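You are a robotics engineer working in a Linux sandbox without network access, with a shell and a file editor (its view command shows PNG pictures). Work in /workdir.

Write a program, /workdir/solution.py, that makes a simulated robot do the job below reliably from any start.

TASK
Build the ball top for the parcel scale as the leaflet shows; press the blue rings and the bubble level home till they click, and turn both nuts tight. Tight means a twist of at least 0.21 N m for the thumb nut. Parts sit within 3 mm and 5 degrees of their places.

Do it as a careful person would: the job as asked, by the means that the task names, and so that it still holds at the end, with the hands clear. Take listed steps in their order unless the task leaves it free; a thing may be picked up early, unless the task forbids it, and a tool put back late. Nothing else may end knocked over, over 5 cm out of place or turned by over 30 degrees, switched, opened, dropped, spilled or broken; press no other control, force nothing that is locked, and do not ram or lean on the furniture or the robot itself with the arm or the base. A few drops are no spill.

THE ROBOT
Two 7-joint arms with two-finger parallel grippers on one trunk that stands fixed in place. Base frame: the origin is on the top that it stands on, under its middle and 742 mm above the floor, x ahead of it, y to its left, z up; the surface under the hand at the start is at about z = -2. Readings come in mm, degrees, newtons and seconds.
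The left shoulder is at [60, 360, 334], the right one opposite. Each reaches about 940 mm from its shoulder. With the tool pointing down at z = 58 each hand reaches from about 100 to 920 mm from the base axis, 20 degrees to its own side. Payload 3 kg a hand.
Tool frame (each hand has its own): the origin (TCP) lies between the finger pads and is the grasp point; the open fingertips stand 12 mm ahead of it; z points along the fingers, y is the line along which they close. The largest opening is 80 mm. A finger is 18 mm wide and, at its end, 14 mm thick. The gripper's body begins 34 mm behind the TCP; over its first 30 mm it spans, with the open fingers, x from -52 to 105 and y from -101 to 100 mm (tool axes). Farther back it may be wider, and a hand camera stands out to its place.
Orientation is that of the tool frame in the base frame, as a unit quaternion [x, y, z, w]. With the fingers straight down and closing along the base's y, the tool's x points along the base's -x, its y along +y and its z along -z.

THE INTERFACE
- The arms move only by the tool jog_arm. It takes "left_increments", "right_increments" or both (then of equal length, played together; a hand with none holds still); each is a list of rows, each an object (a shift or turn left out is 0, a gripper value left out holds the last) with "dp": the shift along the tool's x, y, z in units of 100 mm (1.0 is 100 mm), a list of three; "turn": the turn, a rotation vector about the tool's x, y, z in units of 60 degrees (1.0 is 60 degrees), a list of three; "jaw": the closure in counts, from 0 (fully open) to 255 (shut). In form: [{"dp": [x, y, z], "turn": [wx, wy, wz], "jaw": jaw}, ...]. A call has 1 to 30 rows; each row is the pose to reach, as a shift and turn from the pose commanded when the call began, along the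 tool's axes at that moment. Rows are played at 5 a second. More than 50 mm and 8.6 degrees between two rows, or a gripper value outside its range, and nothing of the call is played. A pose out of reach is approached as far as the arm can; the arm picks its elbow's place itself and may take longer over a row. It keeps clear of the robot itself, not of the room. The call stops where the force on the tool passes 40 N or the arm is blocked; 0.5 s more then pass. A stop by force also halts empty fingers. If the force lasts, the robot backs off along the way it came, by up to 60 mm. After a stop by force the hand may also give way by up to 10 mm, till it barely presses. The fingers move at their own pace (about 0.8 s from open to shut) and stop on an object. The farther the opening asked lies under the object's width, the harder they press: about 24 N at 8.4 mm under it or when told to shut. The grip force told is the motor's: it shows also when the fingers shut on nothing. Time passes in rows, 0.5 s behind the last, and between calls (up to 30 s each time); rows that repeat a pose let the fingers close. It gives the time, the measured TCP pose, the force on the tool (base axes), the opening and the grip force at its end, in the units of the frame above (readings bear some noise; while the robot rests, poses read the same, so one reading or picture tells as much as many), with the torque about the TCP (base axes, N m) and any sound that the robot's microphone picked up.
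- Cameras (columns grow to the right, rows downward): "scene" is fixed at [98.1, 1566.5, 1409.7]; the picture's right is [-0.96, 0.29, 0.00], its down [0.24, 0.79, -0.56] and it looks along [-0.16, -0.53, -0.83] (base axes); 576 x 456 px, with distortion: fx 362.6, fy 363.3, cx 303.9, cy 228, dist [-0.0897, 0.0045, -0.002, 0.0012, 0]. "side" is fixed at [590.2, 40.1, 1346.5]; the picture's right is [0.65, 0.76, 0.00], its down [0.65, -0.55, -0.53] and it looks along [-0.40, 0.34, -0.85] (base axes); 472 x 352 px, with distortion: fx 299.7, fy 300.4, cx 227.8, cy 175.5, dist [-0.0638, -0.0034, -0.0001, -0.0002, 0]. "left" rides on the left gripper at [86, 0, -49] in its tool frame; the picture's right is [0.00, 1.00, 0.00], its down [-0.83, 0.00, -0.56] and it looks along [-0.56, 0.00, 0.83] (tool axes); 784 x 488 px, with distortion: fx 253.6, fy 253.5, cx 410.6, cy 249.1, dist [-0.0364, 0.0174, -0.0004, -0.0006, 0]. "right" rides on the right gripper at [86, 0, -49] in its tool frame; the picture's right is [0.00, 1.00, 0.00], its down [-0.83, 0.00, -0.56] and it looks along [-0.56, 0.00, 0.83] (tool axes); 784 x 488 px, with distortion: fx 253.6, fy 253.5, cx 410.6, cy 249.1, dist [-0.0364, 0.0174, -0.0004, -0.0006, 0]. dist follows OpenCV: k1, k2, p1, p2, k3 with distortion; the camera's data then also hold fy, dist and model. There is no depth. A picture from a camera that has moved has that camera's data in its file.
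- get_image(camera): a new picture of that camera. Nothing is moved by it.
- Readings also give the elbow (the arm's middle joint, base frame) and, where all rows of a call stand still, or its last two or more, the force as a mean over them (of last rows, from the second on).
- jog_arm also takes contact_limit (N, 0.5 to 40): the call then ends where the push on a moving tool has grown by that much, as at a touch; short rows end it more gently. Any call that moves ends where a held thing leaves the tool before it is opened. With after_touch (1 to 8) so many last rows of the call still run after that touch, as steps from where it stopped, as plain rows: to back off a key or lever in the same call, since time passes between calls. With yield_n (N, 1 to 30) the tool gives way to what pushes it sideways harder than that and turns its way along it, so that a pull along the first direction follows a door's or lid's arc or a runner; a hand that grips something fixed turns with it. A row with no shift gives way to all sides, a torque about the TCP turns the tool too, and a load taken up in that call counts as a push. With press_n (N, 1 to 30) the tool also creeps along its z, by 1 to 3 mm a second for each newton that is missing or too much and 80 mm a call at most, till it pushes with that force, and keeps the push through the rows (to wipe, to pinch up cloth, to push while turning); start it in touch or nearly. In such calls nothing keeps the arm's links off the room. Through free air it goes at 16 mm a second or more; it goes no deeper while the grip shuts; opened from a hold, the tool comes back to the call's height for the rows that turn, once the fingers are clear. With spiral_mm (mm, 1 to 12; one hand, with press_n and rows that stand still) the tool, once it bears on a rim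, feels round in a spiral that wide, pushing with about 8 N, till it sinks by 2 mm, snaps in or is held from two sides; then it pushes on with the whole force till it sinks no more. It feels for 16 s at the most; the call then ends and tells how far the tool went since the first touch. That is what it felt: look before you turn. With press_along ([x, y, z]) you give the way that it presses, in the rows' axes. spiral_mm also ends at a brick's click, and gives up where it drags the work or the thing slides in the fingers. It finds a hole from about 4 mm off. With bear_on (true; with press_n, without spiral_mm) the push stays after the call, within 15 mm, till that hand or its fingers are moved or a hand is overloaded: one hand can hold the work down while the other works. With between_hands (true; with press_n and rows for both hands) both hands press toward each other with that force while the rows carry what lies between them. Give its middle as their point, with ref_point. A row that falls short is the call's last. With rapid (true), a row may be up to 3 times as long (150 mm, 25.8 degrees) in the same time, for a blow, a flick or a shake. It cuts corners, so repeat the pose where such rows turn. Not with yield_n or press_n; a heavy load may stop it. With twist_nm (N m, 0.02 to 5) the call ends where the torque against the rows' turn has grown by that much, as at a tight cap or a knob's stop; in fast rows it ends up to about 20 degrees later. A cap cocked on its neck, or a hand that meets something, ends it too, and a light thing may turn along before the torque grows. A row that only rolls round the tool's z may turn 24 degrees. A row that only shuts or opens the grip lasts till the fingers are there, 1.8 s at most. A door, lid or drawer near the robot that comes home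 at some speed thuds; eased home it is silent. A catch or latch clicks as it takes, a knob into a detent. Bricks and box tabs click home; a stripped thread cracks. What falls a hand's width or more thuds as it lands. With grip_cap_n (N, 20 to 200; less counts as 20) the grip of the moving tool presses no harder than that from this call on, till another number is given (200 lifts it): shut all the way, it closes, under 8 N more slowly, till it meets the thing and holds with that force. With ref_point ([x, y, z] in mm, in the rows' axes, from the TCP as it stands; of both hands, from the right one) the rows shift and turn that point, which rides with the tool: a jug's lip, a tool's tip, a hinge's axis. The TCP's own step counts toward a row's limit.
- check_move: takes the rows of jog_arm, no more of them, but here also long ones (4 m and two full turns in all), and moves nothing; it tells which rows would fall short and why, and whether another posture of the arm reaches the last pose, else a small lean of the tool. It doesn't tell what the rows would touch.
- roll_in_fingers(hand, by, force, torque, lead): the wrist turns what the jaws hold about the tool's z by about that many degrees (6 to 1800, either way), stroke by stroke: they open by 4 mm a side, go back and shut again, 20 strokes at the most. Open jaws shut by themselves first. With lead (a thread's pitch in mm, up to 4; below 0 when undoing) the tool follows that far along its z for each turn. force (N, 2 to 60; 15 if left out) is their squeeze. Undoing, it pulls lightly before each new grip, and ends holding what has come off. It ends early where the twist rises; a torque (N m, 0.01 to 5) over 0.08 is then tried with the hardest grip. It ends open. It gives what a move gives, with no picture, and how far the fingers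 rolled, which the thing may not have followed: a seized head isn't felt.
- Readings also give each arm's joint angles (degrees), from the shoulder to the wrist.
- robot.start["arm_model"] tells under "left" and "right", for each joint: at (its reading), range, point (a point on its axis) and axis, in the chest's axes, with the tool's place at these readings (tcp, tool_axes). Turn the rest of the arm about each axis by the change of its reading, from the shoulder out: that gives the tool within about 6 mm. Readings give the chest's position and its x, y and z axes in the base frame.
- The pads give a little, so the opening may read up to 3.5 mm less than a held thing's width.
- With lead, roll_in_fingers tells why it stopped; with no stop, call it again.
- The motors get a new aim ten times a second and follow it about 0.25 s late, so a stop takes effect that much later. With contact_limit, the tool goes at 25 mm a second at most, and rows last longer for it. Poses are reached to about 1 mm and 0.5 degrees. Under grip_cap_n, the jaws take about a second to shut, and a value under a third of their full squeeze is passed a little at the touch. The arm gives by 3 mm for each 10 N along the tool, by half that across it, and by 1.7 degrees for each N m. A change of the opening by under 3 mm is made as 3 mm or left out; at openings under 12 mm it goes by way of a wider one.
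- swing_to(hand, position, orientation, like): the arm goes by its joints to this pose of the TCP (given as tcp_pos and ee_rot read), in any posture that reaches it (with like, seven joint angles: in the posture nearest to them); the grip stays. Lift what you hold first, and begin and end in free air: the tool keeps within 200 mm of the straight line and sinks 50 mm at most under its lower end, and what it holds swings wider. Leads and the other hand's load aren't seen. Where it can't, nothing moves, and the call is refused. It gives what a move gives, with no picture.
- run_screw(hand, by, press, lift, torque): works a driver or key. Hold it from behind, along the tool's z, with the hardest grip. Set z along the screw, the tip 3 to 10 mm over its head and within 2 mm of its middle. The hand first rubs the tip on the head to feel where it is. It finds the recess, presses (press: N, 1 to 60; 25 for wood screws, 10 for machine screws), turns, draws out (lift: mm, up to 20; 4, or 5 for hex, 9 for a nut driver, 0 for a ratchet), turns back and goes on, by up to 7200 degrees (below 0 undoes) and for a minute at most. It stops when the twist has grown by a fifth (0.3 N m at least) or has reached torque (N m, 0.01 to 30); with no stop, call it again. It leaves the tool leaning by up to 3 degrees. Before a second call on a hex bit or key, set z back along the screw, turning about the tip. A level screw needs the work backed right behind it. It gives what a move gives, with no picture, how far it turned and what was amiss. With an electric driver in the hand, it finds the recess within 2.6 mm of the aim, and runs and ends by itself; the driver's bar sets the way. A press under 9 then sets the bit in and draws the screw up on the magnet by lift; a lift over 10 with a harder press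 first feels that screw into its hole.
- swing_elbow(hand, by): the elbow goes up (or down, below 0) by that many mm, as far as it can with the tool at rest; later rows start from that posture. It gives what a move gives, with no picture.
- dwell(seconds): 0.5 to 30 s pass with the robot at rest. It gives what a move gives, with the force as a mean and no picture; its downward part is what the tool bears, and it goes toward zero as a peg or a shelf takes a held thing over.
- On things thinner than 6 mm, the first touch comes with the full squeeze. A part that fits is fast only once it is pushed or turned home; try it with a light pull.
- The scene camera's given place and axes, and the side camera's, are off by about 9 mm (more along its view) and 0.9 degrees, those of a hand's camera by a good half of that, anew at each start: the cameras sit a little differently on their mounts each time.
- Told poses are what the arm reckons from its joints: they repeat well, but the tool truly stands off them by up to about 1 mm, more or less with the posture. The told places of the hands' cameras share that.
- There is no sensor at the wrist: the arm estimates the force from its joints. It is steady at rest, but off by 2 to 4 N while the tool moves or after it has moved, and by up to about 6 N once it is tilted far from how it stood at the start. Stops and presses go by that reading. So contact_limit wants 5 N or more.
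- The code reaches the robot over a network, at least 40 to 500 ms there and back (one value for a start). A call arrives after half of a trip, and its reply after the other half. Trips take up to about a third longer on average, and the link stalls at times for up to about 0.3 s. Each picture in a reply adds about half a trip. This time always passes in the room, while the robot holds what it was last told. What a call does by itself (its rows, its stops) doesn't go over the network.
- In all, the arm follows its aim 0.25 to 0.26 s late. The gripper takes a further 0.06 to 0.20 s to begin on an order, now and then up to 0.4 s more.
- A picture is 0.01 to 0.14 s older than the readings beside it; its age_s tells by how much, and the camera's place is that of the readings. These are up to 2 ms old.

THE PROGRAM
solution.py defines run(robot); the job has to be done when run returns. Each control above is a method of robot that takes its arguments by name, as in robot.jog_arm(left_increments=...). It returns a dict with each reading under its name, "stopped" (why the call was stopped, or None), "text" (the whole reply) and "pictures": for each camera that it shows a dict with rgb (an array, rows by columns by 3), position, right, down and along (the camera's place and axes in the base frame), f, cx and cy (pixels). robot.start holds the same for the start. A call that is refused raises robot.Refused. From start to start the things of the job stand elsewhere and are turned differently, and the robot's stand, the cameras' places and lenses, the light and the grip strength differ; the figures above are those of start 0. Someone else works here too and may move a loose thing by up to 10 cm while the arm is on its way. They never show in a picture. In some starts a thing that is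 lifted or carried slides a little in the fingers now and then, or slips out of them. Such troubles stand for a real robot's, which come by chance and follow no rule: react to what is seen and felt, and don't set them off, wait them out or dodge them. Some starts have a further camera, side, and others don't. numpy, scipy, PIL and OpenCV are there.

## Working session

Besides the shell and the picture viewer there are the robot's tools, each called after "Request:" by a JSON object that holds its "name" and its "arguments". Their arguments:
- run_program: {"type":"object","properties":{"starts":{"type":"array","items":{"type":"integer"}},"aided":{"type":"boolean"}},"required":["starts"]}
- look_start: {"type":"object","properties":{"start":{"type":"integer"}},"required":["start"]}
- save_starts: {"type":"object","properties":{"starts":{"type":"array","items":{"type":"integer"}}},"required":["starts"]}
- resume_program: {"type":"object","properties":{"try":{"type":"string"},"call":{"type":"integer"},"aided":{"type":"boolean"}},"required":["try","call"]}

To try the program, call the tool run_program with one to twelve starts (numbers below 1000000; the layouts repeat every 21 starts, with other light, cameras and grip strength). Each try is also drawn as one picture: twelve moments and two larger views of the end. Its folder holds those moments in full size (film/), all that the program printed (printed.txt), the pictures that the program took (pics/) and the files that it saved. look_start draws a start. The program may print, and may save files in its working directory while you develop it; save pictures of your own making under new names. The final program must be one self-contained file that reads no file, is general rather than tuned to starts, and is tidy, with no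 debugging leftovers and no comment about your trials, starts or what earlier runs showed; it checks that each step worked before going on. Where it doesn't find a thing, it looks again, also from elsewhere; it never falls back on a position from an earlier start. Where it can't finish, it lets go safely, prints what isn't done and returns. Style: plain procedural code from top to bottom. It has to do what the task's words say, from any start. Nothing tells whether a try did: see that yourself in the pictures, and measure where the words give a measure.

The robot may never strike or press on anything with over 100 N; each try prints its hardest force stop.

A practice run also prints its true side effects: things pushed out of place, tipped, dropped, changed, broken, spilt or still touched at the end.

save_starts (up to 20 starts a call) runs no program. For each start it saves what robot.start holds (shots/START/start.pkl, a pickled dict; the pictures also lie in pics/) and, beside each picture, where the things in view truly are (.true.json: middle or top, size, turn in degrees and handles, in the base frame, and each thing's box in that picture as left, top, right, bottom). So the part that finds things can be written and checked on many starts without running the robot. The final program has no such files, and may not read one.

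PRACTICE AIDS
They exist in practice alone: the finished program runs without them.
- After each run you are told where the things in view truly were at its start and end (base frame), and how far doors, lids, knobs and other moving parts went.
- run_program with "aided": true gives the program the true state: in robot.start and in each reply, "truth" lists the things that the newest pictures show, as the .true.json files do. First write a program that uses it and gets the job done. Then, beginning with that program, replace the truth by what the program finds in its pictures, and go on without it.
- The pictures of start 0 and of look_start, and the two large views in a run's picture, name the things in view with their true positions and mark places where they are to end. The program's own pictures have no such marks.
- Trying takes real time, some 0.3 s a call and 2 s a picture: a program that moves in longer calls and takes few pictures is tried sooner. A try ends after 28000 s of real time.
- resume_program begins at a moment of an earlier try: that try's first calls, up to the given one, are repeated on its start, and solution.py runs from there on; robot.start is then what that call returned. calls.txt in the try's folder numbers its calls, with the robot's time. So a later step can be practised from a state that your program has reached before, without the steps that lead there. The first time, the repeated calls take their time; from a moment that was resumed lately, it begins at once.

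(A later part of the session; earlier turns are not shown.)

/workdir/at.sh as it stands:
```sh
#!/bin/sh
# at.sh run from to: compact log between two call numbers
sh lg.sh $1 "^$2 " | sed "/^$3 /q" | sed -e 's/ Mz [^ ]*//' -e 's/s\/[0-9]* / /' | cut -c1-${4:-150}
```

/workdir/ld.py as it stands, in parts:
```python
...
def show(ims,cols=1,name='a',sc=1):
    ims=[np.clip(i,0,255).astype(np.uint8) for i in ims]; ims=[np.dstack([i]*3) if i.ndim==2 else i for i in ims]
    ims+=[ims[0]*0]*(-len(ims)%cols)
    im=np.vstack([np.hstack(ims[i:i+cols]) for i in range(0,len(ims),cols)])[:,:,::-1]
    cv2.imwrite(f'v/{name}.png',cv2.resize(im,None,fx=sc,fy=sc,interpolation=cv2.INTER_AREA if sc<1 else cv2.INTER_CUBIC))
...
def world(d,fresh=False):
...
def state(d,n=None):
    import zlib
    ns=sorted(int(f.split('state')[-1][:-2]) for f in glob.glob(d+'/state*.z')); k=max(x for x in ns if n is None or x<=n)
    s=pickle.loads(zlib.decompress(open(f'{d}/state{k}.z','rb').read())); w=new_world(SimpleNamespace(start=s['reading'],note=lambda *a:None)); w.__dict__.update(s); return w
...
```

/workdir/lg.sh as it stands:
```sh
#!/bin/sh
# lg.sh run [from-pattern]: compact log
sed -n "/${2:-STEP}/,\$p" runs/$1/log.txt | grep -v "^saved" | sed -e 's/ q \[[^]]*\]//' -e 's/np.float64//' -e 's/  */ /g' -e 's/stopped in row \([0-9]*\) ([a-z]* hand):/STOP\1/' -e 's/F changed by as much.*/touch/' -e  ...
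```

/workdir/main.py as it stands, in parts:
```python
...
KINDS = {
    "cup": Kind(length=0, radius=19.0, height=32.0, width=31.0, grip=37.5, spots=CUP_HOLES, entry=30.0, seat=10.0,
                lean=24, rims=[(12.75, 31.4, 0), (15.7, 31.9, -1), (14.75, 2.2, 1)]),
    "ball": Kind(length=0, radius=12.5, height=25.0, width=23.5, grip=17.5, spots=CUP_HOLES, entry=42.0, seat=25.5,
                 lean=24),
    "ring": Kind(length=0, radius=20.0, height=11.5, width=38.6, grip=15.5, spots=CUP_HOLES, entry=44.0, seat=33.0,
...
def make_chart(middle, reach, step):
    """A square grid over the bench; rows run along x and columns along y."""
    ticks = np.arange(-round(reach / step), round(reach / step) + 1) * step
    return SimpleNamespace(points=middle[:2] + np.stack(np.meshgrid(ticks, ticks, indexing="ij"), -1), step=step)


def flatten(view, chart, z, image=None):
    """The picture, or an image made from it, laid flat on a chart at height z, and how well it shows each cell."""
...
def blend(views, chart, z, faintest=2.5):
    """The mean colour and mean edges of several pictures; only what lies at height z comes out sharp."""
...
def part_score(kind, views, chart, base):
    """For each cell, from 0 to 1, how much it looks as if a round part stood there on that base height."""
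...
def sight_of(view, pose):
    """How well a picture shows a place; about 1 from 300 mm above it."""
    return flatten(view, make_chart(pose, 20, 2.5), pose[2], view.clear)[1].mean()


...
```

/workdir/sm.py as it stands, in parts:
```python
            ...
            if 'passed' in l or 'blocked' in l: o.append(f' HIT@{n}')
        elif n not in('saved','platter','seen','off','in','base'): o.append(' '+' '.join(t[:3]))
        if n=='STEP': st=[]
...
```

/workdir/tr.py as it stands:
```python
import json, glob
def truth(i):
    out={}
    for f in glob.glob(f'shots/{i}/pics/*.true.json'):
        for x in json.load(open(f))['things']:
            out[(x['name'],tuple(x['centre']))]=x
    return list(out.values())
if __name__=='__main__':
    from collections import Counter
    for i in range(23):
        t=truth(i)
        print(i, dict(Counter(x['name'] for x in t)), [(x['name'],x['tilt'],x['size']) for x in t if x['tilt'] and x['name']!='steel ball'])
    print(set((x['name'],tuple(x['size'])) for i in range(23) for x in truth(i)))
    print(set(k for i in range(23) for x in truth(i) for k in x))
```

Request:
{"name": "run_program", "arguments": {"starts": [63,51,32,37,19,20], "aided": true}}

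```text
start 63: the program ran to its end; ended at 1093 s after 541 calls; force stops 2, the hardest at 58 N; side effects: none; picture: runs/030_start63/film.png
truly, at the start (base frame, mm): ball top platter middle [451.0, 678.0, 28.0], turned -103.0 degrees; ball cup middle [415.0, 907.0, 10.0], turned -142.0 degrees; steel ball middle [434.0, 838.0, 7.0], turned -14.0 degrees; ball cup middle [289.0, 841.0, 10.0], turned -156.0 degrees; steel ball middle [626.0, 408.0, 7.0], turned 139.0 degrees; ball cup middle [530.0, 951.0, 10.0], turned -111.0 degrees; steel ball middle [474.0, 515.0, 7.0], turned -142.0 degrees; ball cup middle [345.0, 1039.0, 10.0], turned -134.0 degrees; steel ball middle [392.0, 437.0, 7.0], turned 6.0 degrees; ball cup middle [526.0, 877.0, 10.0], turned -74.0 degrees; steel ball middle [453.0, 440.0, 7.0], turned -24.0 degrees; stop bar middle [653.0, 849.0, 7.0], turned -101.0 degrees; retaining ring middle [232.0, 493.0, 0.0], turned 133.0 degrees; retaining ring middle [290.0, 737.0, 0.0], turned -138.0 degrees; retaining ring middle [583.0, 333.0, 0.0], turned 125.0 degrees; retaining ring middle [331.0, 488.0, 0.0], turned 67.0 degrees
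truly, at the end (base frame, mm): ball top platter middle [451.0, 678.0, 28.0], turned -104.0 degrees; ball cup middle [443.0, 680.0, 20.0], turned 161.0 degrees; steel ball middle [382.0, 612.0, 33.0], turned 134.0 degrees; ball cup middle [489.0, 750.0, 20.0], turned 143.0 degrees; steel ball middle [443.0, 680.0, 33.0], turned -150.0 degrees; ball cup middle [420.0, 768.0, 20.0], turned 86.0 degrees; steel ball middle [451.0, 596.0, 33.0], turned -134.0 degrees; ball cup middle [382.0, 613.0, 20.0], turned 9.0 degrees; ball cup middle [451.0, 596.0, 20.0], turned 175.0 degrees; stop bar middle [518.0, 661.0, 37.0], turned -104.0 degrees; retaining ring middle [382.0, 613.0, 33.0], turned -160.0 degrees; retaining ring middle [489.0, 750.0, 33.0], turned -31.0 degrees; retaining ring middle [420.0, 768.0, 33.0], turned -108.0 degrees; retaining ring middle [451.0, 596.0, 33.0], turned -57.0 degrees; retaining ring middle [443.0, 680.0, 33.0], turned 127.0 degrees; bubble level middle [389.0, 692.0, 24.0], turned 163.0 degrees
The ball top is built.

start 51: the program ran to its end; ended at 479 s after 275 calls; force stops 0; side effects: none; picture: runs/030_start51/film.png
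truly, at the start (base frame, mm): ball top platter middle [512.0, 485.0, 24.0], turned -129.0 degrees; ball cup middle [694.0, 667.0, 6.0], turned 164.0 degrees; steel ball middle [636.0, 483.0, 3.0], turned 161.0 degrees; ball cup middle [628.0, 706.0, 6.0], turned -37.0 degrees; steel ball middle [352.0, 510.0, 3.0], turned 22.0 degrees; ball cup middle [877.0, 579.0, 6.0], turned -99.0 degrees; steel ball middle [335.0, 402.0, 3.0], turned 84.0 degrees; ball cup middle [621.0, 617.0, 6.0], turned 126.0 degrees; steel ball middle [576.0, 310.0, 9.0], turned 58.0 degrees; ball cup middle [393.0, 666.0, 6.0], turned -130.0 degrees; steel ball middle [451.0, 320.0, 3.0], turned -48.0 degrees; stop bar middle [749.0, 581.0, 3.0], turned -122.0 degrees; retaining ring middle [389.0, 567.0, -4.0], turned 102.0 degrees; retaining ring middle [203.0, 480.0, -4.0], turned 104.0 degrees; retaining ring middle [476.0, 157.0, -4.0], turned -74.0 degrees; retaining ring middle [370.0, 356.0, -4.0], turned 62.0 degrees
truly, at the end (base frame, mm): ball top platter middle [512.0, 485.0, 24.0], turned -129.0 degrees; ball cup middle [522.0, 580.0, 16.0], turned 26.0 degrees; steel ball middle [522.0, 579.0, 29.0], turned -80.0 degrees; ball cup middle [505.0, 490.0, 16.0], turned -95.0 degrees; steel ball middle [579.0, 534.0, 29.0], turned -26.0 degrees; ball cup middle [422.0, 455.0, 16.0], turned -42.0 degrees; steel ball middle [478.0, 409.0, 29.0], turned -95.0 degrees; ball cup middle [478.0, 410.0, 16.0], turned 14.0 degrees; steel ball middle [506.0, 490.0, 29.0], turned 51.0 degrees; ball cup middle [578.0, 535.0, 16.0], turned -78.0 degrees; steel ball middle [791.0, 695.0, 3.0], turned -171.0 degrees; stop bar middle [750.0, 580.0, 3.0], turned -122.0 degrees; retaining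 ring middle [389.0, 567.0, -4.0], turned 102.0 degrees; retaining ring middle [203.0, 480.0, -4.0], turned 104.0 degrees; retaining ring middle [476.0, 157.0, -4.0], turned -74.0 degrees; retaining ring middle [370.0, 356.0, -4.0], turned 62.0 degrees
Not finished: no ball is in sight and in reach. Not fitted: 1 x ball, 5 x ring, 1 x level, 1 x bar, 2 x nut

start 32: the program ran to its end; ended at 1037 s after 547 calls; force stops 1, the hardest at 43 N; side effects: none; picture: runs/030_start32/film.png
truly, at the start (base frame, mm): ball top platter middle [489.0, 490.0, 24.0], turned -119.0 degrees; ball cup middle [384.0, 592.0, 6.0], turned -139.0 degrees; steel ball middle [540.0, 835.0, 3.0], turned 41.0 degrees; ball cup middle [567.0, 718.0, 6.0], turned -26.0 degrees; steel ball middle [335.0, 544.0, 3.0], turned -137.0 degrees; ball cup middle [315.0, 643.0, 6.0], turned 161.0 degrees; steel ball middle [592.0, 101.0, 3.0], turned -40.0 degrees; ball cup middle [648.0, 681.0, 6.0], turned -72.0 degrees; steel ball middle [261.0, 583.0, 3.0], turned 88.0 degrees; ball cup middle [400.0, 726.0, 6.0], turned 51.0 degrees; steel ball middle [599.0, 480.0, 3.0], turned 112.0 degrees; stop bar middle [713.0, 593.0, 3.0], turned -121.0 degrees; retaining ring middle [316.0, 486.0, -4.0], turned -48.0 degrees; retaining ring middle [355.0, 355.0, -4.0], turned -134.0 degrees; retaining ring middle [273.0, 318.0, -4.0], turned -115.0 degrees; retaining ring middle [435.0, 177.0, -4.0], turned 68.0 degrees
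truly, at the end (base frame, mm): ball top platter middle [488.0, 490.0, 24.0], turned -119.0 degrees; ball cup middle [482.0, 585.0, 16.0], turned -50.0 degrees; steel ball middle [481.0, 494.0, 29.0], turned -6.0 degrees; ball cup middle [546.0, 550.0, 16.0], turned 106.0 degrees; steel ball middle [546.0, 550.0, 29.0], turned -25.0 degrees; ball cup middle [481.0, 494.0, 16.0], turned 153.0 degrees; steel ball middle [404.0, 445.0, 29.0], turned 139.0 degrees; ball cup middle [404.0, 445.0, 16.0], turned 109.0 degrees; steel ball middle [468.0, 410.0, 29.0], turned -86.0 degrees; ball cup middle [468.0, 410.0, 16.0], turned -76.0 degrees; steel ball middle [482.0, 585.0, 29.0], turned -139.0 degrees; stop bar middle [549.0, 455.0, 33.0], turned -119.0 degrees; retaining ring middle [468.0, 410.0, 29.0], turned -16.0 degrees; retaining ring middle [482.0, 585.0, 29.0], turned -84.0 degrees; retaining ring middle [404.0, 445.0, 29.0], turned -154.0 degrees; retaining ring middle [546.0, 550.0, 29.0], turned 180.0 degrees
The ball top is built.

start 37: the program ran to its end; ended at 1757 s after 873 calls; force stops 0; side effects: wheel bearing0 was pushed out of place; picture: runs/030_start37/film.png
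truly, at the start (base frame, mm): ball top platter middle [329.0, 298.0, 32.0], turned -90.0 degrees; ball cup middle [209.0, 483.0, 15.0], turned 95.0 degrees; steel ball middle [416.0, 517.0, 11.0], turned 82.0 degrees; ball cup middle [294.0, 557.0, 15.0], turned -155.0 degrees; steel ball middle [502.0, 205.0, 11.0], turned 96.0 degrees; ball cup middle [201.0, 636.0, 15.0], turned -165.0 degrees; steel ball middle [465.0, 324.0, 17.0], turned -35.0 degrees; ball cup middle [362.0, 565.0, 15.0], turned -104.0 degrees; steel ball middle [314.0, 102.0, 11.0], turned -13.0 degrees; ball cup middle [554.0, 573.0, 15.0], turned 57.0 degrees; steel ball middle [310.0, 51.0, 11.0], turned -6.0 degrees; stop bar middle [459.0, 478.0, 12.0], turned -93.0 degrees; retaining ring middle [117.0, 216.0, 4.0], turned -87.0 degrees; retaining ring middle [257.0, 21.0, 4.0], turned 170.0 degrees; retaining ring middle [114.0, 29.0, 4.0], turned -26.0 degrees; retaining ring middle [409.0, -1.0, 4.0], turned 161.0 degrees
truly, at the end (base frame, mm): ball top platter middle [287.0, 242.0, 32.0], turned -89.0 degrees; steel ball middle [306.0, 322.0, 37.0], turned 168.0 degrees; steel ball middle [236.0, 161.0, 37.0], turned 14.0 degrees; steel ball middle [233.0, 321.0, 37.0], turned 66.0 degrees; steel ball middle [308.0, 162.0, 37.0], turned 47.0 degrees; ball cup middle [233.0, 321.0, 25.0], turned 97.0 degrees; steel ball middle [278.0, 241.0, 37.0], turned -15.0 degrees; stop bar middle [357.0, 244.0, 42.0], turned -90.0 degrees; retaining ring middle [236.0, 162.0, 38.0], turned 20.0 degrees; retaining ring middle [305.0, 322.0, 38.0], turned -9.0 degrees; retaining ring middle [233.0, 321.0, 38.0], turned -105.0 degrees; retaining ring middle [308.0, 162.0, 38.0], turned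 -153.0 degrees; retaining ring middle [278.0, 242.0, 38.0], turned -53.0 degrees; bubble level middle [224.0, 241.0, 29.0], turned 157.0 degrees; thumb nut middle [142.0, 276.0, 7.0], turned -171.0 degrees; thumb nut middle [355.0, 333.0, 63.0], turned 150.0 degrees
Not finished: the nut wouldn't go in. Not fitted: 1 x nut

start 19: the program ran to its end; ended at 1202 s after 764 calls; force stops 5, the hardest at 53 N; side effects: none; picture: runs/030_start19/film.png
truly, at the start (base frame, mm): ball top platter middle [335.0, 47.0, 31.0], turned 81.0 degrees; ball cup middle [457.0, 350.0, 13.0], turned 71.0 degrees; steel ball middle [323.0, 370.0, 10.0], turned -64.0 degrees; ball cup middle [311.0, 289.0, 13.0], turned 154.0 degrees; steel ball middle [551.0, 195.0, 10.0], turned -39.0 degrees; ball cup middle [383.0, 251.0, 13.0], turned 99.0 degrees; steel ball middle [485.0, 89.0, 15.0], turned 14.0 degrees; ball cup middle [234.0, 231.0, 13.0], turned -6.0 degrees; steel ball middle [65.0, -125.0, 10.0], turned -76.0 degrees; ball cup middle [168.0, 168.0, 13.0], turned -128.0 degrees; steel ball middle [553.0, -227.0, 10.0], turned -18.0 degrees; stop bar middle [518.0, 247.0, 10.0], turned -99.0 degrees; retaining ring middle [170.0, 22.0, 3.0], turned 15.0 degrees; retaining ring middle [221.0, -133.0, 3.0], turned 161.0 degrees; retaining ring middle [286.0, -144.0, 3.0], turned 25.0 degrees; retaining ring middle [403.0, -226.0, 3.0], turned -159.0 degrees
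truly, at the end (base frame, mm): ball top platter middle [334.0, 51.0, 31.0], turned 81.0 degrees; ball cup middle [342.0, 49.0, 23.0], turned 10.0 degrees; steel ball middle [342.0, 49.0, 36.0], turned -172.0 degrees; ball cup middle [327.0, 134.0, 23.0], turned -146.0 degrees; steel ball middle [327.0, 134.0, 36.0], turned -175.0 degrees; ball cup middle [302.0, -25.0, 23.0], turned 20.0 degrees; steel ball middle [302.0, -25.0, 36.0], turned -47.0 degrees; ball cup middle [372.0, -37.0, 23.0], turned -146.0 degrees; steel ball middle [372.0, -37.0, 36.0], turned 84.0 degrees; ball cup middle [398.0, 122.0, 23.0], turned -98.0 degrees; steel ball middle [398.0, 122.0, 36.0], turned -11.0 degrees; stop bar middle [265.0, 61.0, 40.0], turned 81.0 degrees; retaining ring middle [342.0, 49.0, 36.0], turned 125.0 degrees; retaining ring middle [372.0, -37.0, 36.0], turned 151.0 degrees; retaining ring middle [327.0, 134.0, 36.0], turned -33.0 degrees; retaining ring middle [398.0, 122.0, 36.0], turned -51.0 degrees
The ball top is built.

start 20: the program ran to its end; ended at 1284 s after 701 calls; force stops 3, the hardest at 51 N; side effects: none; picture: runs/030_start20/film.png
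truly, at the start (base frame, mm): ball top platter middle [345.0, 304.0, 33.0], turned -96.0 degrees; ball cup middle [199.0, 520.0, 16.0], turned -92.0 degrees; steel ball middle [434.0, -16.0, 12.0], turned -15.0 degrees; ball cup middle [201.0, 360.0, 16.0], turned 69.0 degrees; steel ball middle [536.0, 473.0, 12.0], turned -163.0 degrees; ball cup middle [452.0, 499.0, 16.0], turned 63.0 degrees; steel ball middle [540.0, 140.0, 12.0], turned -64.0 degrees; ball cup middle [194.0, 453.0, 16.0], turned -143.0 degrees; ball cup middle [297.0, 504.0, 16.0], turned -50.0 degrees; steel ball middle [489.0, 55.0, 12.0], turned 170.0 degrees; stop bar middle [611.0, 560.0, 13.0], turned -171.0 degrees; retaining ring middle [184.0, 6.0, 6.0], turned 128.0 degrees; retaining ring middle [213.0, 276.0, 6.0], turned -20.0 degrees; retaining ring middle [328.0, 22.0, 6.0], turned -79.0 degrees; retaining ring middle [364.0, 129.0, 6.0], turned -121.0 degrees; bubble level middle [472.0, 437.0, 10.0], turned 125.0 degrees
truly, at the end (base frame, mm): ball top platter middle [345.0, 304.0, 33.0], turned -95.0 degrees; ball cup middle [357.0, 222.0, 26.0], turned -47.0 degrees; steel ball middle [338.0, 305.0, 38.0], turned -74.0 degrees; ball cup middle [285.0, 229.0, 26.0], turned 142.0 degrees; steel ball middle [301.0, 389.0, 38.0], turned 55.0 degrees; ball cup middle [372.0, 382.0, 26.0], turned 61.0 degrees; steel ball middle [285.0, 229.0, 38.0], turned -172.0 degrees; ball cup middle [301.0, 389.0, 26.0], turned 110.0 degrees; steel ball middle [373.0, 381.0, 38.0], turned -60.0 degrees; ball cup middle [337.0, 305.0, 26.0], turned -38.0 degrees; steel ball middle [357.0, 222.0, 38.0], turned 146.0 degrees; stop bar middle [414.0, 298.0, 43.0], turned 85.0 degrees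; retaining ring middle [285.0, 229.0, 39.0], turned -60.0 degrees; retaining ring middle [357.0, 222.0, 39.0], turned 83.0 degrees; retaining ring middle [301.0, 389.0, 39.0], turned -37.0 degrees; retaining ring middle [337.0, 305.0, 39.0], turned 85.0 degrees
The ball top is built.
```

```bash
cd /workdir; sed -i "s/'saved','platter'/'saved','spotted','platter'/" sm.py; python sm.py 030; grep -v "^[0-9]" runs/030_start51/log.txt | grep -v "platter\|saved\|  off\|  in \|base\|held" | cut -c1-200
```

```text
030_start19 |cu|cu|cu|cuR|cuR|ba|ba-12(0.48)|ba|ba-12|ba|ri HIT@281|ri|ri|ri|ri|les HIT@390|ba|nu 1810:T0.0 2460:T-0.17 2490:T-0.26|nu 320:T-0.01 900:T0.01 HIT@574 HIT@589 HIT@699 2360:T0.06 2390:T-0.16
030_start20 |cu HIT@66 FAIL@66 looka|cu|cu-12|cu|cu-12s HIT@154|cu-12|ba|ba|ba|ba|ba-12 SHORT@279 looka|ba|ri HIT@336|ri|ri|ri-12|riR-33~|ri|les|ba-12|nu 2170:T-0.03 2200:T-0.03|nuss looka|nu 2050:T-0.21 2080:T-0.03(0.47)
030_start32 |cu|cu|cu|cu|cu|ba|ba|ba|ba|ba|ri HIT@267|ri FAIL@279 looka|ri|ri|ri|ri-12|le-12|ba|nu 2100:T-0.21 2130:T-0.22|nu 2100:T-0.11 2130:T-0.16
030_start37 |cu|cu|cu|cu-12|cu-12|ba|ba|ba|ba12|ba-12|ri|ri|ri|ri-12|ri-12|le-12|ba|nu 1610:T0.0 2190:T0.03 2220:T-0.11|nu held[-2 0 -3 0 0] held[-2 0 3 0 0] 1500:T0.01 FAIL@577 looka(0.0)|nu SLIP@596 FAIL@597 looka looka(0.0)|nu SLIP@627 FAIL@628 looka looka(0.0)|nu SLIP@657 FAIL@659 looka looka(0.0)|nu SLIP@689 FAIL@690 looka looka(0.0)|nu SLIP@720 FAIL@721 looka looka(0.0)|nu SLIP@751 FAIL@752 looka looka(0.0)|nu FAIL@783 looka looka(0.0)|nu SLIP@813 FAIL@814 looka looka(0.0)|nu SLIP@844 FAIL@845 looka
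030_start51 |cus|cu|cu|cus|cu46~|cu|ba(0.04) FAIL@190 looka(-0.01)|ba|ba|ba held[1 0 3 0 0]|ba
030_start63 |cu SLIP@70 FAIL@71 looka|cus|cu|cu|cu|cu|ba|ba|ba|ba|ba|ri|ri|ri HIT@326|ri HIT@347|ri-12|les|ba|nu 2120:T-0.24 2150:T-0.11|nu 2100:T-0.21 2130:T-0.15
   spotted bar -10 [(748.0, 581.0, 1.0)] [('bar', [749.0, 581.0, -9.0, 58.0, 0.0], 0.9)]
STEP cup (-80, 20) [392.5 665.5  -9.9] left 0.4 True 50.0 pitch 0 [  0   0  38   0 320] 0 [np.int64(5), np.int64(5)] [ 0.  0. 80.]
   seen again cup 0.8 0.67 [0.7 0.2 0.1]
   check cup (-80, 20) 1.05
STEP cup (80, 20) [620.2 617.2  -9.9] left 0.2 True 50.0 pitch 0 [ 0  0 38  0 34] 0 [np.int64(5), np.int64(5)] [ 0.  0. 80.]
   seen again cup 0.85 0.69 [0.3 0.3 0. ]
   check cup (80, 20) 1.1
STEP cup (0, -8) [627.6 707.   -9.7] left 0.3 True 50.0 pitch 0 [  0   0  38   0 290] 0 [np.int64(5), np.int64(5)] [ 0.  0. 80.]
   seen again cup 0.75 0.7 [-0.1 -0.3  0. ]
   check cup (0, -8) 1.03
STEP cup (-80, -52) [693.7 667.8  -9.7] left 0.3 True 50.0 pitch 0 [  0   0  38   0 210] 0 [np.int64(5), np.int64(5)] [ 0.  0. 80.]
   seen again cup 0.81 0.67 [1.7 0.1 0. ]
   check cup (-80, -52) 1.06
STEP cup (80, -52) [875.7 578.2  -9.6] left 39.0 False 44.0 pitch 46 [  2   0  40   5 142] 0 [np.int64(2), np.int64(2)] [  0.   0. 280.]
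   seen again cup 0.86 0.64 [ 3.8 -1.3 -0. ]
STEP cup (80, -52) [512.2 685.3  -9.7] left 0.3 True 50.0 pitch 0 [ 0  0 38  0 10] 0 [np.int64(5), np.int64(5)] [ 0.  0. 80.]
   seen again cup 0.75 0.63 [4.6 1.2 0. ]
   check cup (80, -52) 0.96
STEP ball (-80, 20) [451.4 320.   -9.4] left 0.5 True 37.0 pitch 0 [  0   0  18   0 260] 0 [np.int64(4), np.int64(5)] [ 0.  0. 80.]
   seen again ball 0.98 0.53 [0.  0.5 0. ]
   check ball (-80, 20) 0.04
FAILED
   looked about 5 [] []
   check ball (-80, 20) -0.01
STEP ball (-80, 20) [351.1 509.9  -9.6] left 0.8 True 37.0 pitch 0 [ 0  0 18  0 90] 0 [np.int64(4), np.int64(5)] [ 0.  0. 80.]
   seen again ball 0.98 0.35 [0. 0. 0.]
   check ball (-80, 20) 1.74
STEP ball (80, 20) [334.7 401.3  -9.6] left 3.2 True 37.0 pitch 0 [  0   0  18   0 100] 0 [np.int64(4), np.int64(5)] [ 0.  0. 80.]
   seen again ball 0.98 0.3 [0. 0. 0.]
   check ball (80, 20) 1.56
STEP ball (0, -8) [573.3 315.   -3. ] left 3.9 True 37.0 pitch 0 [ -1   0  20   0 294] 0 [np.int64(2), np.int64(4)] [ 0.  0. 80.]
   seen again ball 0.98 0.58 [0. 0. 0.]
   check ball (0, -8) 1.53
STEP ball (-80, -52) [635.8 483.   -9.5] left 7.6 True 37.0 pitch 0 [  0  -2  18   1 323] 0 [np.int64(1), np.int64(3)] [ 0.  0. 80.]
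   seen again ball 0.77 0.23 [0. 0. 0.]
   check ball (-80, -52) 1.55
```

```bash
cd /workdir && sh at.sh 030_start51 172 192; cat t20.py
```

```text
172 pic 49 left
 platter 0.83 [-0. -0. -0. -0.]
 check cup (80, -52) 0.96
STEP ball (-80, 20) [451.4 320. -9.4] left 0.5 True 37.0 pitch 0 [0 0 18 0 260] 0 [np.int64(4), np.int64(5)] [0. 0. 80.]
173 322 l [422. 455.1 106.7] F [1 1 0] op 36.5 
174 324 swing l [451.3 320.4 88.4] F [0 0 0] op 36.5 dq 1
175 pic 50 left
 seen again ball 0.98 0.53 [0. 0.5 0.]
176 326 l [452. 320.5 42.4] F [-1 1 0] op 36.5 
177 327 l [451.5 320.6 33.7] F [0 0 -2] op 36.5 
178 330 l conta=6 [451. 320.8 8.1] F [1 0 0] op 36.5 
179 331 l [450.8 320.8 8.2] F [0 1 0] op 23.8 
180 333 l [450.9 320.8 88.4] F [0 0 0] op 23.8 
181 336 swing l [577.7 534.6 99.2] F [0 1 -1] op 23.8 dq 0
182 pic 51 left
 held ball 0.59 [0. 0. 0.] [0. 0.]
 platter 0.84 [0.1 0.3 0.1 0.]
183 338 l [578. 534.9 67.9] F [0 0 -1] op 23.8 
184 pic 52 left
 held ball 0.35 [0. 0. 0.] [0. 0.]
 platter 0.78 [-0.1 -0.2 0.1 -0.]
185 339 l [577.8 535. 60.] F [-1 2 -1] op 23.8 
186 340 l [578.5 534.2 54.2] F [-1 1 0] op 23.8 
 off [0.5 -0.5 4.2]
187 342 l conta=6 [578.3 534. 47.3] F [0 1 -1] op 23.8 
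 base 39.3
 in [0.4 -0.7 39.3]
188 343 l [578.3 534. 47.4] F [0 1 0] op 32.8 
189 344 l [578.2 534.1 99.4] F [0 1 -1] op 32.8 
190 pic 53 left
 platter 0.85 [-0.2 -0.3 0. 0.]
 check ball (-80, 20) 0.04
FAILED
191 346 l [578.4 534.1 99.3] F [0 1 -1] op 80.0 
192 348 swing l [551.4 495.5 202.6] F [1 0 0] op 80.0 dq 2
from ld import *
import os
d=sys.argv[1]; ims=[]
for i in map(int,sys.argv[2:]):
    w,v=pic(d,i); ims.append(cv2.resize(np.float32(v.rgb[200:460,280:540]),None,fx=1.3,fy=1.3,interpolation=cv2.INTER_CUBIC))
    t=v.meta['truth']
    print(i,v.tool[0],[(x['name'][-4:],x['centre'],x['tilt']) for x in t if np.linalg.norm(np.array(x['centre'][:2])-v.tool[0][:2])<float(os.environ.get('R',40))] if t else None)
show(ims,min(len(ims),4))
```

```bash
cd /workdir && for s in "19 272 283" "20 58 68" "20 148 158" "20 330 338" "32 260 281" "63 320 328"; do set -- $s; echo "== $1"; sh at.sh 030_start$1 $2 $3 170 | grep -v " pic \|platter\|saved"; done
```

```text
== 19
 held ring 0.62 [-0.2 0.1 0.5] [-0. 0.]
273 474 l [303.5 -29. 73.5] F [0 1 2] op 38.8 
 held ring 0.64 [0.5 -0. -0.4] [-0. -0.]
275 475 l [303. -28.6 66.2] F [0 1 1] op 38.8 
276 476 l [303.1 -28.6 60.] F [0 0 1] op 38.8 
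 off [-0.1 -0.1 4.1]
277 479 l conta=6 [303.1 -28.9 46.7] F [0 0 2] op 38.8 STOP7 touch
278 480 l conta=6 [303.2 -29.1 46.7] F [0 1 2] op 38.8 STOP1 touch
 base 34.8
 in [0.3 0.1 34.8]
279 482 l conta=12 [303.3 -29.1 46.7] F [0 0 2] op 38.8 STOP6 touch
280 484 l conta=20 [303.4 -29.3 46.4] F [-3 3 19] op 38.8 
281 487 l conta=30 [303.4 -29.3 45.1] F [0 0 0] op 38.8 heard: snap STOP10 F passed its limit at 46 N 
282 488 l [303.4 -29.3 45.] F [0 0 0] op 47.7 
283 490 l [303.4 -28.7 105.9] F [1 0 1] op 47.7 
== 20
59 84 swing l [581.3 -3.7 330.7] F [1 0 2] op 80.1 dq 0
61 90 swing l [559.7 624.9 330.5] F [2 -1 1] op 80.1 dq 7
63 92 swing l [637.8 560.9 330.8] F [1 1 2] op 80.1 dq 2
 spotted bar 0 [(610.0, 561.0, 1.0)] [('bar', [610.0, 560.0, -1.0, 9.0, 0.0], 0.89)]
STEP cup (-80, 20) [296.3 503.1 -0.8] left 3.2 True 50.0 pitch 0 [0 0 38 0 120] 0 [np.int64(5), np.int64(5)] [0. 0. 80.]
65 125 l [638.9 559.1 330.8] F [2 1 3] op 49.9 
66 127 swing l [593.3 654.2 265.6] F [0 -1 9] op 50.2 dq 82 stopped (left hand): F passed its limit at 51 N 
FAILED
67 130 l [593. 654.3 265.7] F [0 1 2] op 80.1 
68 131 swing l [592.8 654.4 347.1] F [0 -1 1] op 80.1 dq 1
== 20
148 311 l [301.2 390.3 86.3] F [0 0 0] op 31.0 
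 held cup 0.82 [-0.4 -0. 0.2] [-0. -0.]
150 313 l [301.4 389.8 78.8] F [1 1 -1] op 31.0 
151 314 l [302.3 391. 72.9] F [1 0 1] op 31.0 
 off [1. -0.4 4.3]
152 315 l conta=6 [301.8 391. 67.5] F [0 -1 1] op 31.0 STOP4 touch
153 317 l conta=6 [301.5 391.2 67.2] F [-1 -1 1] op 31.0 STOP2 touch
 base 28.5
154 324 l press=4 spira=3 [300.8 389.6 46.9] F [1 -1 2] op 31.2 went: [-1.2, -0.7, -1.6] STOP8 F passed its limit at 40 N 
 in [-0.9 0.3 8.2]
155 326 l [301. 389.7 46.9] F [1 -2 2] op 40.3 
156 327 l [300.7 389.8 119.] F [1 1 2] op 40.3 
 check cup (-80, -52) 1.05
STEP cup (80, -52) [201.6 361.9 -0.8] left 26.4 True 80 pitch -12 [-2 9 39 0 215] 0 [np.int64(3), np.int64(2)] [57. -57. 80.]
158 336 l [300.7 390. 118.7] F [1 0 2] op 80.1 
== 20
 held ring 0.78 [-0.1 0. 0.1] [-0. -0.]
331 629 l [372.4 383.5 68.2] F [-1 0 1] op 38.9 
332 630 l [372.5 382.8 63.] F [0 0 2] op 38.9 
 off [0.1 -0. 4.4]
333 632 l conta=6 [373.1 382.7 49.4] F [0 0 2] op 38.9 STOP7 touch
334 634 l conta=6 [373.1 382.8 49.4] F [0 -1 1] op 38.9 STOP1 touch
 base 34.8
 in [0.2 -0.6 34.8]
335 636 l conta=12 [373.3 382.8 49.5] F [0 -1 1] op 38.9 STOP5 touch
336 637 l conta=20 [372.7 382.4 48.4] F [0 0 -1] op 38.9 heard: snap STOP5 F passed its limit at 40 N 
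337 639 l [372.8 382.5 48.2] F [0 0 0] op 48.0 
338 640 l [372.2 382.7 108.6] F [1 -2 -1] op 48.0 
== 32
 held ring 0.74 [-0.2 0. 0.1] [0. -0.]
261 484 l [546.6 549.5 60.2] F [0 2 1] op 38.6 
262 486 l [545.5 549.9 53.9] F [1 1 1] op 38.6 
 off [-0.7 0.2 3.8]
263 488 l conta=6 [545.8 549.8 40.6] F [0 2 1] op 38.6 STOP7 touch
264 489 l conta=6 [546.3 550. 40.5] F [0 2 5] op 38.6 
 base 34.5
 in [-0. 0. 34.5]
265 492 l conta=12 [546.2 549.8 40.5] F [-1 2 5] op 38.6 STOP6 touch
266 494 l conta=20 [546.4 550. 40.2] F [-5 1 20] op 38.6 
267 497 l conta=30 [546.7 550.1 38.7] F [-1 0 6] op 38.5 heard: snap STOP11 F passed its limit at 43 N 
268 499 l [546.7 550.1 38.7] F [1 1 1] op 47.5 
269 501 l [546. 550.5 99.1] F [1 1 0] op 47.5 
STEP ring (80, 20) [315.7 485.6 -9.1] left 2.7 True 52.0 pitch 0 [0 0 16 0 110] 0 [np.int64(5), np.int64(5)] [0. 0. 80.]
271 504 l [546.2 550.5 98.9] F [1 1 0] op 52.6 
272 508 swing l [315.4 486.4 86.4] F [2 1 0] op 52.6 dq 3
 seen again ring 0.83 0.87 [-0. -0.2 -0.]
274 510 l [315.5 485.6 42.8] F [0 1 2] op 52.6 
275 511 l [315.6 485.2 34.3] F [2 2 1] op 52.6 
276 514 l conta=6 [315.4 485.3 6.9] F [1 2 0] op 52.6 
277 516 l [315.5 485.3 6.9] F [0 1 1] op 0.0 
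278 518 l [315.4 485.3 6.8] F [1 1 1] op 52.6 
279 520 l [315.1 485.1 86.2] F [0 2 0] op 52.6 
FAILED
280 521 l [315.3 485.3 86.] F [0 2 0] op 80.0 
281 525 swing l [352.3 503.8 203.4] F [1 0 1] op 80.0 dq 0
== 63
320 622 l [443.4 680.1 63.2] F [0 -1 0] op 38.9 
321 623 l [443.1 680.1 57.7] F [0 -1 0] op 38.9 
 off [0. -0.2 4.]
322 626 l conta=6 [442.9 680.2 44.1] F [0 -1 0] op 38.9 STOP7 touch
323 627 l conta=6 [443. 680.3 44.1] F [0 -1 2] op 38.9 
 base 34.4
 in [-0.3 -0.3 34.4]
324 629 l conta=12 [443.3 680.2 44.] F [0 0 2] op 38.9 STOP6 touch
325 632 l conta=20 [443.9 680.5 43.8] F [-3 -3 18] op 38.9 
326 634 l conta=30 [443.8 680.5 42.] F [-1 -1 4] op 38.9 heard: snap STOP10 F passed its limit at 58 N 
327 637 l [443.8 680.5 41.9] F [1 -1 -2] op 47.5 
328 639 l [443.7 680.2 103.9] F [0 -1 -2] op 47.5 
```

```bash
cd /workdir && R=300 python t20.py runs/030_start51 51 52 53 | cut -c1-600; sh at.sh 030_start37 535 600 170 | grep -v " pic \|saved" | head -90
```

```text
51 [578.27 534.52  99.23] [('tter', [512.0, 485.0, 24.0], 0), (' cup', [522.0, 580.0, 16.0], 0), ('ball', [636.0, 483.0, 3.0], 121), (' cup', [506.0, 490.0, 16.0], 0), ('ball', [352.0, 510.0, 3.0], 0), (' cup', [422.0, 455.0, 16.0], 0), ('ball', [335.0, 402.0, 3.0], 0), (' cup', [478.0, 410.0, 16.0], 0), ('ball', [576.0, 310.0, 9.0], 0), (' cup', [578.0, 535.0, 16.0], 0), ('ball', [579.0, 535.0, 94.0], 1), (' bar', [749.0, 581.0, 3.0], 0), ('ring', [389.0, 567.0, -4.0], 0), ('ring', [370.0, 356.0, -4.0], 0)]
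52 [577.98 534.85  67.76] [('tter', [512.0, 485.0, 24.0], 0), (' cup', [522.0, 580.0, 16.0], 0), ('ball', [636.0, 483.0, 3.0], 121), (' cup', [506.0, 490.0, 16.0], 0), ('ball', [352.0, 510.0, 3.0], 0), (' cup', [422.0, 455.0, 16.0], 0), ('ball', [335.0, 402.0, 3.0], 0), (' cup', [478.0, 410.0, 16.0], 0), ('ball', [576.0, 310.0, 9.0], 0), (' cup', [578.0, 535.0, 16.0], 0), ('ball', [578.0, 535.0, 62.0], 1), (' bar', [749.0, 581.0, 3.0], 0), ('ring', [389.0, 567.0, -4.0], 0), ('ring', [370.0, 356.0, -4.0], 0)]
53 [578.28 533.87  99.57] [('tter', [512.0, 485.0, 24.0], 0), (' cup', [522.0, 580.0, 16.0], 0), ('ball', [636.0, 483.0, 3.0], 121), (' cup', [506.0, 490.0, 16.0], 0), ('ball', [352.0, 510.0, 3.0], 0), (' cup', [422.0, 455.0, 16.0], 0), ('ball', [335.0, 402.0, 3.0], 0), (' cup', [478.0, 410.0, 16.0], 0), ('ball', [576.0, 310.0, 9.0], 0), (' cup', [578.0, 535.0, 16.0], 0), ('ball', [789.0, 692.0, 3.0], 60), (' bar', [750.0, 580.0, 3.0], 0), ('ring', [389.0, 567.0, -4.0], 0), ('ring', [370.0, 356.0, -4.0], 0)]
535 1160 l [396.3 208.4 71.4] F [0 -1 0] op 38.1 
 stroke 30 False 0.0
536 1161 l [396.3 208.3 70.4] F [0 -1 0] op 38.1 
537 1165 l [396.5 208. 70.4] F [-1 0 1] op 38.1 
538 1167 l [396.3 207.9 70.4] F [-1 0 1] op 30.0 
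539 1172 l twist=0.294 [396.2 208.3 70.4] F [0 -1 0] op 30.0 
540 1173 l [396.2 208.2 70.4] F [0 -1 0] op 38.1 
 stroke 310 False 0.0
541 1175 l [395.9 208.2 69.4] F [0 -1 0] op 38.1 
542 1179 l [396.2 208.4 69.8] F [-1 0 0] op 38.1 
543 1180 l [396.3 208.6 69.4] F [-1 -1 -1] op 30.3 
544 1184 l twist=0.294 [396. 208.3 69.4] F [-1 -1 1] op 30.3 
545 1186 l [396.1 208.2 69.3] F [-1 -1 0] op 38.5 
 stroke 290 False 0.0
546 1187 l [396.1 208.3 69.3] F [-1 -1 1] op 38.5 
547 1191 l [396.4 208.4 69.1] F [-1 -1 -1] op 38.5 
548 1192 l [396.7 208.5 69.2] F [-1 -1 -1] op 30.3 
549 1197 l twist=0.294 [396.5 208.5 69.2] F [0 0 0] op 30.3 
550 1198 l [396.3 208.4 69.2] F [-1 -1 0] op 38.5 
 stroke 300 False -0.01
551 1200 l [396.3 208.4 69.2] F [-1 -1 0] op 38.5 
552 1204 l [396.7 208.7 69.] F [0 0 -1] op 38.5 
553 1206 l [396.8 208.7 70.1] F [0 0 0] op 30.0 
554 1210 l twist=0.294 [396.7 208.4 70.] F [-2 0 5] op 30.0 
555 1212 l [396.6 208.3 69.9] F [-1 0 0] op 38.1 
 stroke 300 False -0.04
556 1213 l [396.6 208.3 70.] F [-1 0 0] op 38.1 
557 1217 l [396.6 208.5 69.2] F [-2 0 0] op 38.1 
558 1219 l [396.6 208.4 69.3] F [-2 0 0] op 30.3 
559 1224 l twist=0.294 [396.6 208.1 69.3] F [-1 1 0] op 30.3 
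560 1226 l [396.6 208.1 69.3] F [-1 0 -1] op 38.5 
 stroke 310 False -0.02
561 1227 l [396.6 208.1 69.3] F [-1 0 0] op 38.5 
562 1231 l [396.5 208.9 69.3] F [-1 0 0] op 38.5 
563 1233 l [396.4 208.9 69.3] F [0 0 1] op 30.3 
564 1237 l twist=0.294 [396.3 207.8 69.4] F [-2 0 -1] op 30.3 
565 1240 l [396.2 207.8 69.4] F [-2 0 -1] op 38.5 
 stroke 300 False 0.0
566 1241 l [396.2 207.8 69.4] F [-2 0 0] op 38.5 
567 1245 l [396.6 208.2 69.3] F [-1 0 0] op 38.5 
568 1246 l [396.7 208.2 69.4] F [-1 0 0] op 30.3 
569 1250 l twist=0.294 [396.4 207.9 69.5] F [-2 -2 0] op 30.3 
570 1252 l [396.3 208. 69.4] F [-2 -1 -2] op 38.5 
 stroke 290 False 0.02
571 1253 l [396.4 208. 69.5] F [-2 -1 -2] op 38.5 
572 1257 l [396.6 208.8 69.3] F [-2 -1 1] op 38.5 
573 1259 l [396.7 208.7 69.4] F [-2 -1 0] op 30.3 
574 1263 l twist=0.294 [396.8 208.8 69.4] F [0 0 -1] op 30.3 
575 1264 l [396.4 208.6 69.3] F [0 0 -1] op 38.5 
 stroke 300 False -0.02
576 1266 l [396.4 208.6 69.3] F [0 0 -1] op 38.5 
577 1268 l [396.4 208.6 133.8] F [-1 -1 0] op 38.5 
FAILED
578 1270 l [396.4 208.7 134.] F [-1 -1 0] op 79.9 
579 1276 swing l [368.1 289.5 210.1] F [-3 -1 0] op 79.9 dq 1
581 1279 swing l [334.5 243.7 206.] F [-1 1 -2] op 79.9 dq 0
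583 1282 swing l [372.6 264.4 206.3] F [-3 0 0] op 79.9 dq 1
585 1284 swing l [382.6 310.2 206.4] F [-1 -1 0] op 79.9 dq 0
587 1287 swing l [357.9 346.1 206.3] F [0 -2 -1] op 79.9 dq 0
 platter 0.91 [-0.1 -0.6 -0.2 0.3]
 looked about 5 [] [('nut', 408.0, 399.0, 28.0, 0.59)]
 check nut (90, 70) 0.0
STEP nut (90, 70) [408.2 399.5 28.] left 2.2 True 41.0 pitch 0 [0 2 18 0 51] 0 [np.int64(2), np.int64(5)] [0. 0. 80.]
589 1291 l [358. 345.9 206.1] F [0 -2 -1] op 41.1 
590 1293 swing l [406.6 400.3 125.7] F [-1 0 -1] op 41.1 dq 4
 seen again nut 0.41 0.38 [1.7 3.4 -0.]
592 1296 l [408. 403.9 94.9] F [-1 0 0] op 41.1 
593 1297 l [408.6 403.7 87.] F [-1 0 1] op 41.1 
594 1301 l conta=6 [408.4 403.9 45.6] F [-1 0 0] op 41.1 
595 1302 l [405.5 406.6 45.5] F [-8 9 0] op 25.2 
596 1304 l [408.9 404. 100.8] F [0 1 -1] op 0.0 STOP5 the held thing left the tool; cp is now the measured one
597 1306 l [408.7 403.9 125.7] F [-1 0 -1] op 0.0 
FAILED
598 1308 l [408.7 403.9 125.8] F [0 0 0] op 79.9 
599 1310 swing l [450.4 407.7 210.3] F [-2 0 -1] op 79.9 dq 1
```

View /workdir/v/a.png

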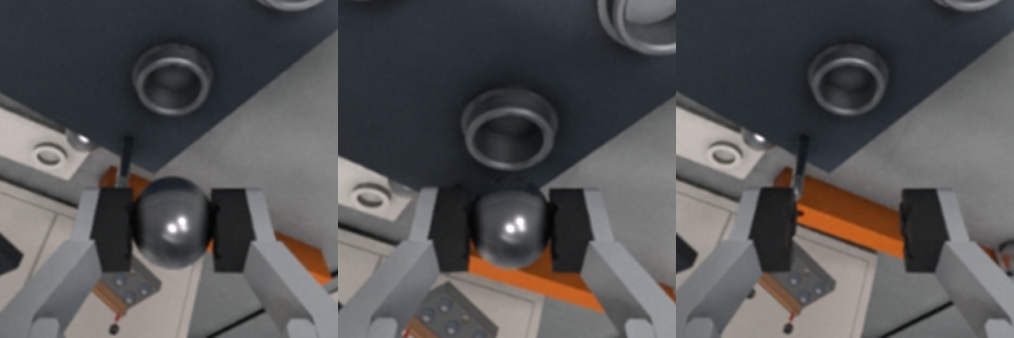

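```bash
cd /workdir && grep -A3 "STEP nut" runs/030_start37/log.txt | grep -v "^[0-9]* [0-9]*s" | head -8 | cut -c1-160; grep -h "seen again nut\|held nut" runs/02[5-9]*/log.txt runs/030*/log.txt | awk '{printf "%s:%s/%s ", substr($1,1,1), ($1=="seen")?$4:$3, ($1=="seen")?$5:""}'; echo; cat > t54.py <<'E'
from ld import *
d='runs/'+sys.argv[1]; w,V,hi=world(d); s=state(d,100); print([(p.kind,p.pose[:2].round(),round(float(p.score),2)) for p in s.parts if p.score<.7 or p.kind==sys.argv[2]])
ims=[]
for xy in sys.argv[3:]:
    pose=np.array([*eval(xy),w.bench,0,0]); ch=make_chart(pose,60,1.25)
    print(xy,[round(float(sight_of(v,pose)),2) for v in V],part_score(sys.argv[2],V,ch,w.bench)[40:56,40:56].max())
    ims.append(blend(V,ch,w.bench+KINDS[sys.argv[2]].height)[0])
    for v in sorted(V,key=lambda v:-sight_of(v,pose))[:4]:
        r,wt=flatten(v,ch,w.bench+KINDS[sys.argv[2]].height); ims.append(r*(.6+.4*(wt>0))[...,None])
show([i[::-1,::-1] for i in ims],5,sc=2)
E
python t54.py 030_start37 nut 142,276 $(grep "STEP nut" runs/030_start37/log.txt | sed -n 2p | sed 's/.*) \[ *\([-0-9.]*\) *\([-0-9.]*\) .*left.*/\1,\2/')
```

```text
STEP nut (-90, 70) [478.5  19.5  -2.2] left 0.3 True 41.0 pitch 0 [ 0  0 18  0 50] 0 [np.int64(4), np.int64(5)] [ 0.  0. 80.]
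421 pic 97 left
--
STEP nut (90, 70) [ 416.1 -239.4   -2.3] left 0.4 True 41.0 pitch 0 [  0   0  18   0 139] 0 [np.int64(5), np.int64(5)] [ 0.  0. 80.]
--
STEP nut (90, 70) [408.2 399.5  28. ] left 2.2 True 41.0 pitch 0 [ 0  2 18  0 51] 0 [np.int64(2), np.int64(5)] [ 0.  0. 80.]
591 pic 109 left
--
s:0.71/0.89 h:0.79/ h:0.78/ s:0.8/0.88 s:0.79/0.92 h:0.67/ h:0.76/ s:0.77/0.92 h:0.74/ h:0.75/ s:0.77/0.85 h:0.76/ h:0.78/ s:0.81/0.9 h:0.73/ h:0.71/ s:0.81/0.78 h:0.74/ h:0.74/ s:0.79/0.92 h:0.66/ h:0.71/ s:0.79/0.83 h:0.73/ h:0.72/ s:0.78/0.9 h:0.78/ h:0.79/ s:0.84/0.93 h:0.6/ h:0.68/ s:0.82/0.84 h:0.73/ h:0.72/ s:0.83/0.91 h:0.73/ h:0.72/ s:0.53/0.83 h:0.7/ h:0.71/ s:0.84/0.89 s:0.77/0.84 h:0.71/ h:0.74/ s:0.8/0.91 h:0.7/ h:0.71/ s:0.81/0.9 h:0.42/ h:0.71/ s:0.75/0.89 h:0.67/ h:0.72/ s:0.76/0.88 h:0.28/ h:0.67/ s:0.32/0.82 h:0.61/ h:0.63/ s:0.43/0.73 h:0.64/ h:0.67/ s:0.74/0.86 h:0.69/ h:0.78/ s:0.73/0.89 h:0.69/ h:0.73/ s:0.84/0.91 h:0.64/ h:0.75/ s:0.82/0.9 h:0.74/ h:0.74/ s:0.81/0.88 h:0.24/ h:0.7/ s:0.84/0.94 h:0.78/ h:0.77/ s:-0.0/0.54 h:0.49/ h:0.49/ s:0.41/0.38 s:0.43/0.37 s:0.41/0.33 s:0.42/0.39 s:0.41/0.35 s:0.4/0.36 s:0.41/0.39 s:0.42/0.33 s:0.43/0.23 s:0.67/0.81 h:0.69/ h:0.73/ s:0.8/0.91 h:0.71/ h:0.75/ 
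runs/030_start37 high [328.81 297.38  28.44 269.48  -0.  ] [ 2.35 -2.49 -7.34  0.36  0.02  0.13]
    all [328.74 298.19  28.38 269.5   -0.  ] [ 2.36 -2.36 -7.1   0.3   0.03  0.14] tall 270.8972
[('nut', array([479.,  20.]), 0.79), ('nut', array([ 416., -239.]), 0.51)]
142,276 [0.22, 0.4, 0.7, 0.71, 0.32, 0.19, 0.12, 0.0, 0.0, 0.0, 0.0, 0.0, 0.0, 0.0, 0.0, 0.09, 0.07, 0.08, 0.06] 0.44532177
416.1,-239.4 [0.18, 0.16, 0.08, 0.05, 0.0, 0.0, 0.0, 0.0, 0.0, 0.0, 0.0, 0.08, 0.15, 0.25, 0.49, 0.43, 0.0, 0.0, 0.0] 0.4962325
```

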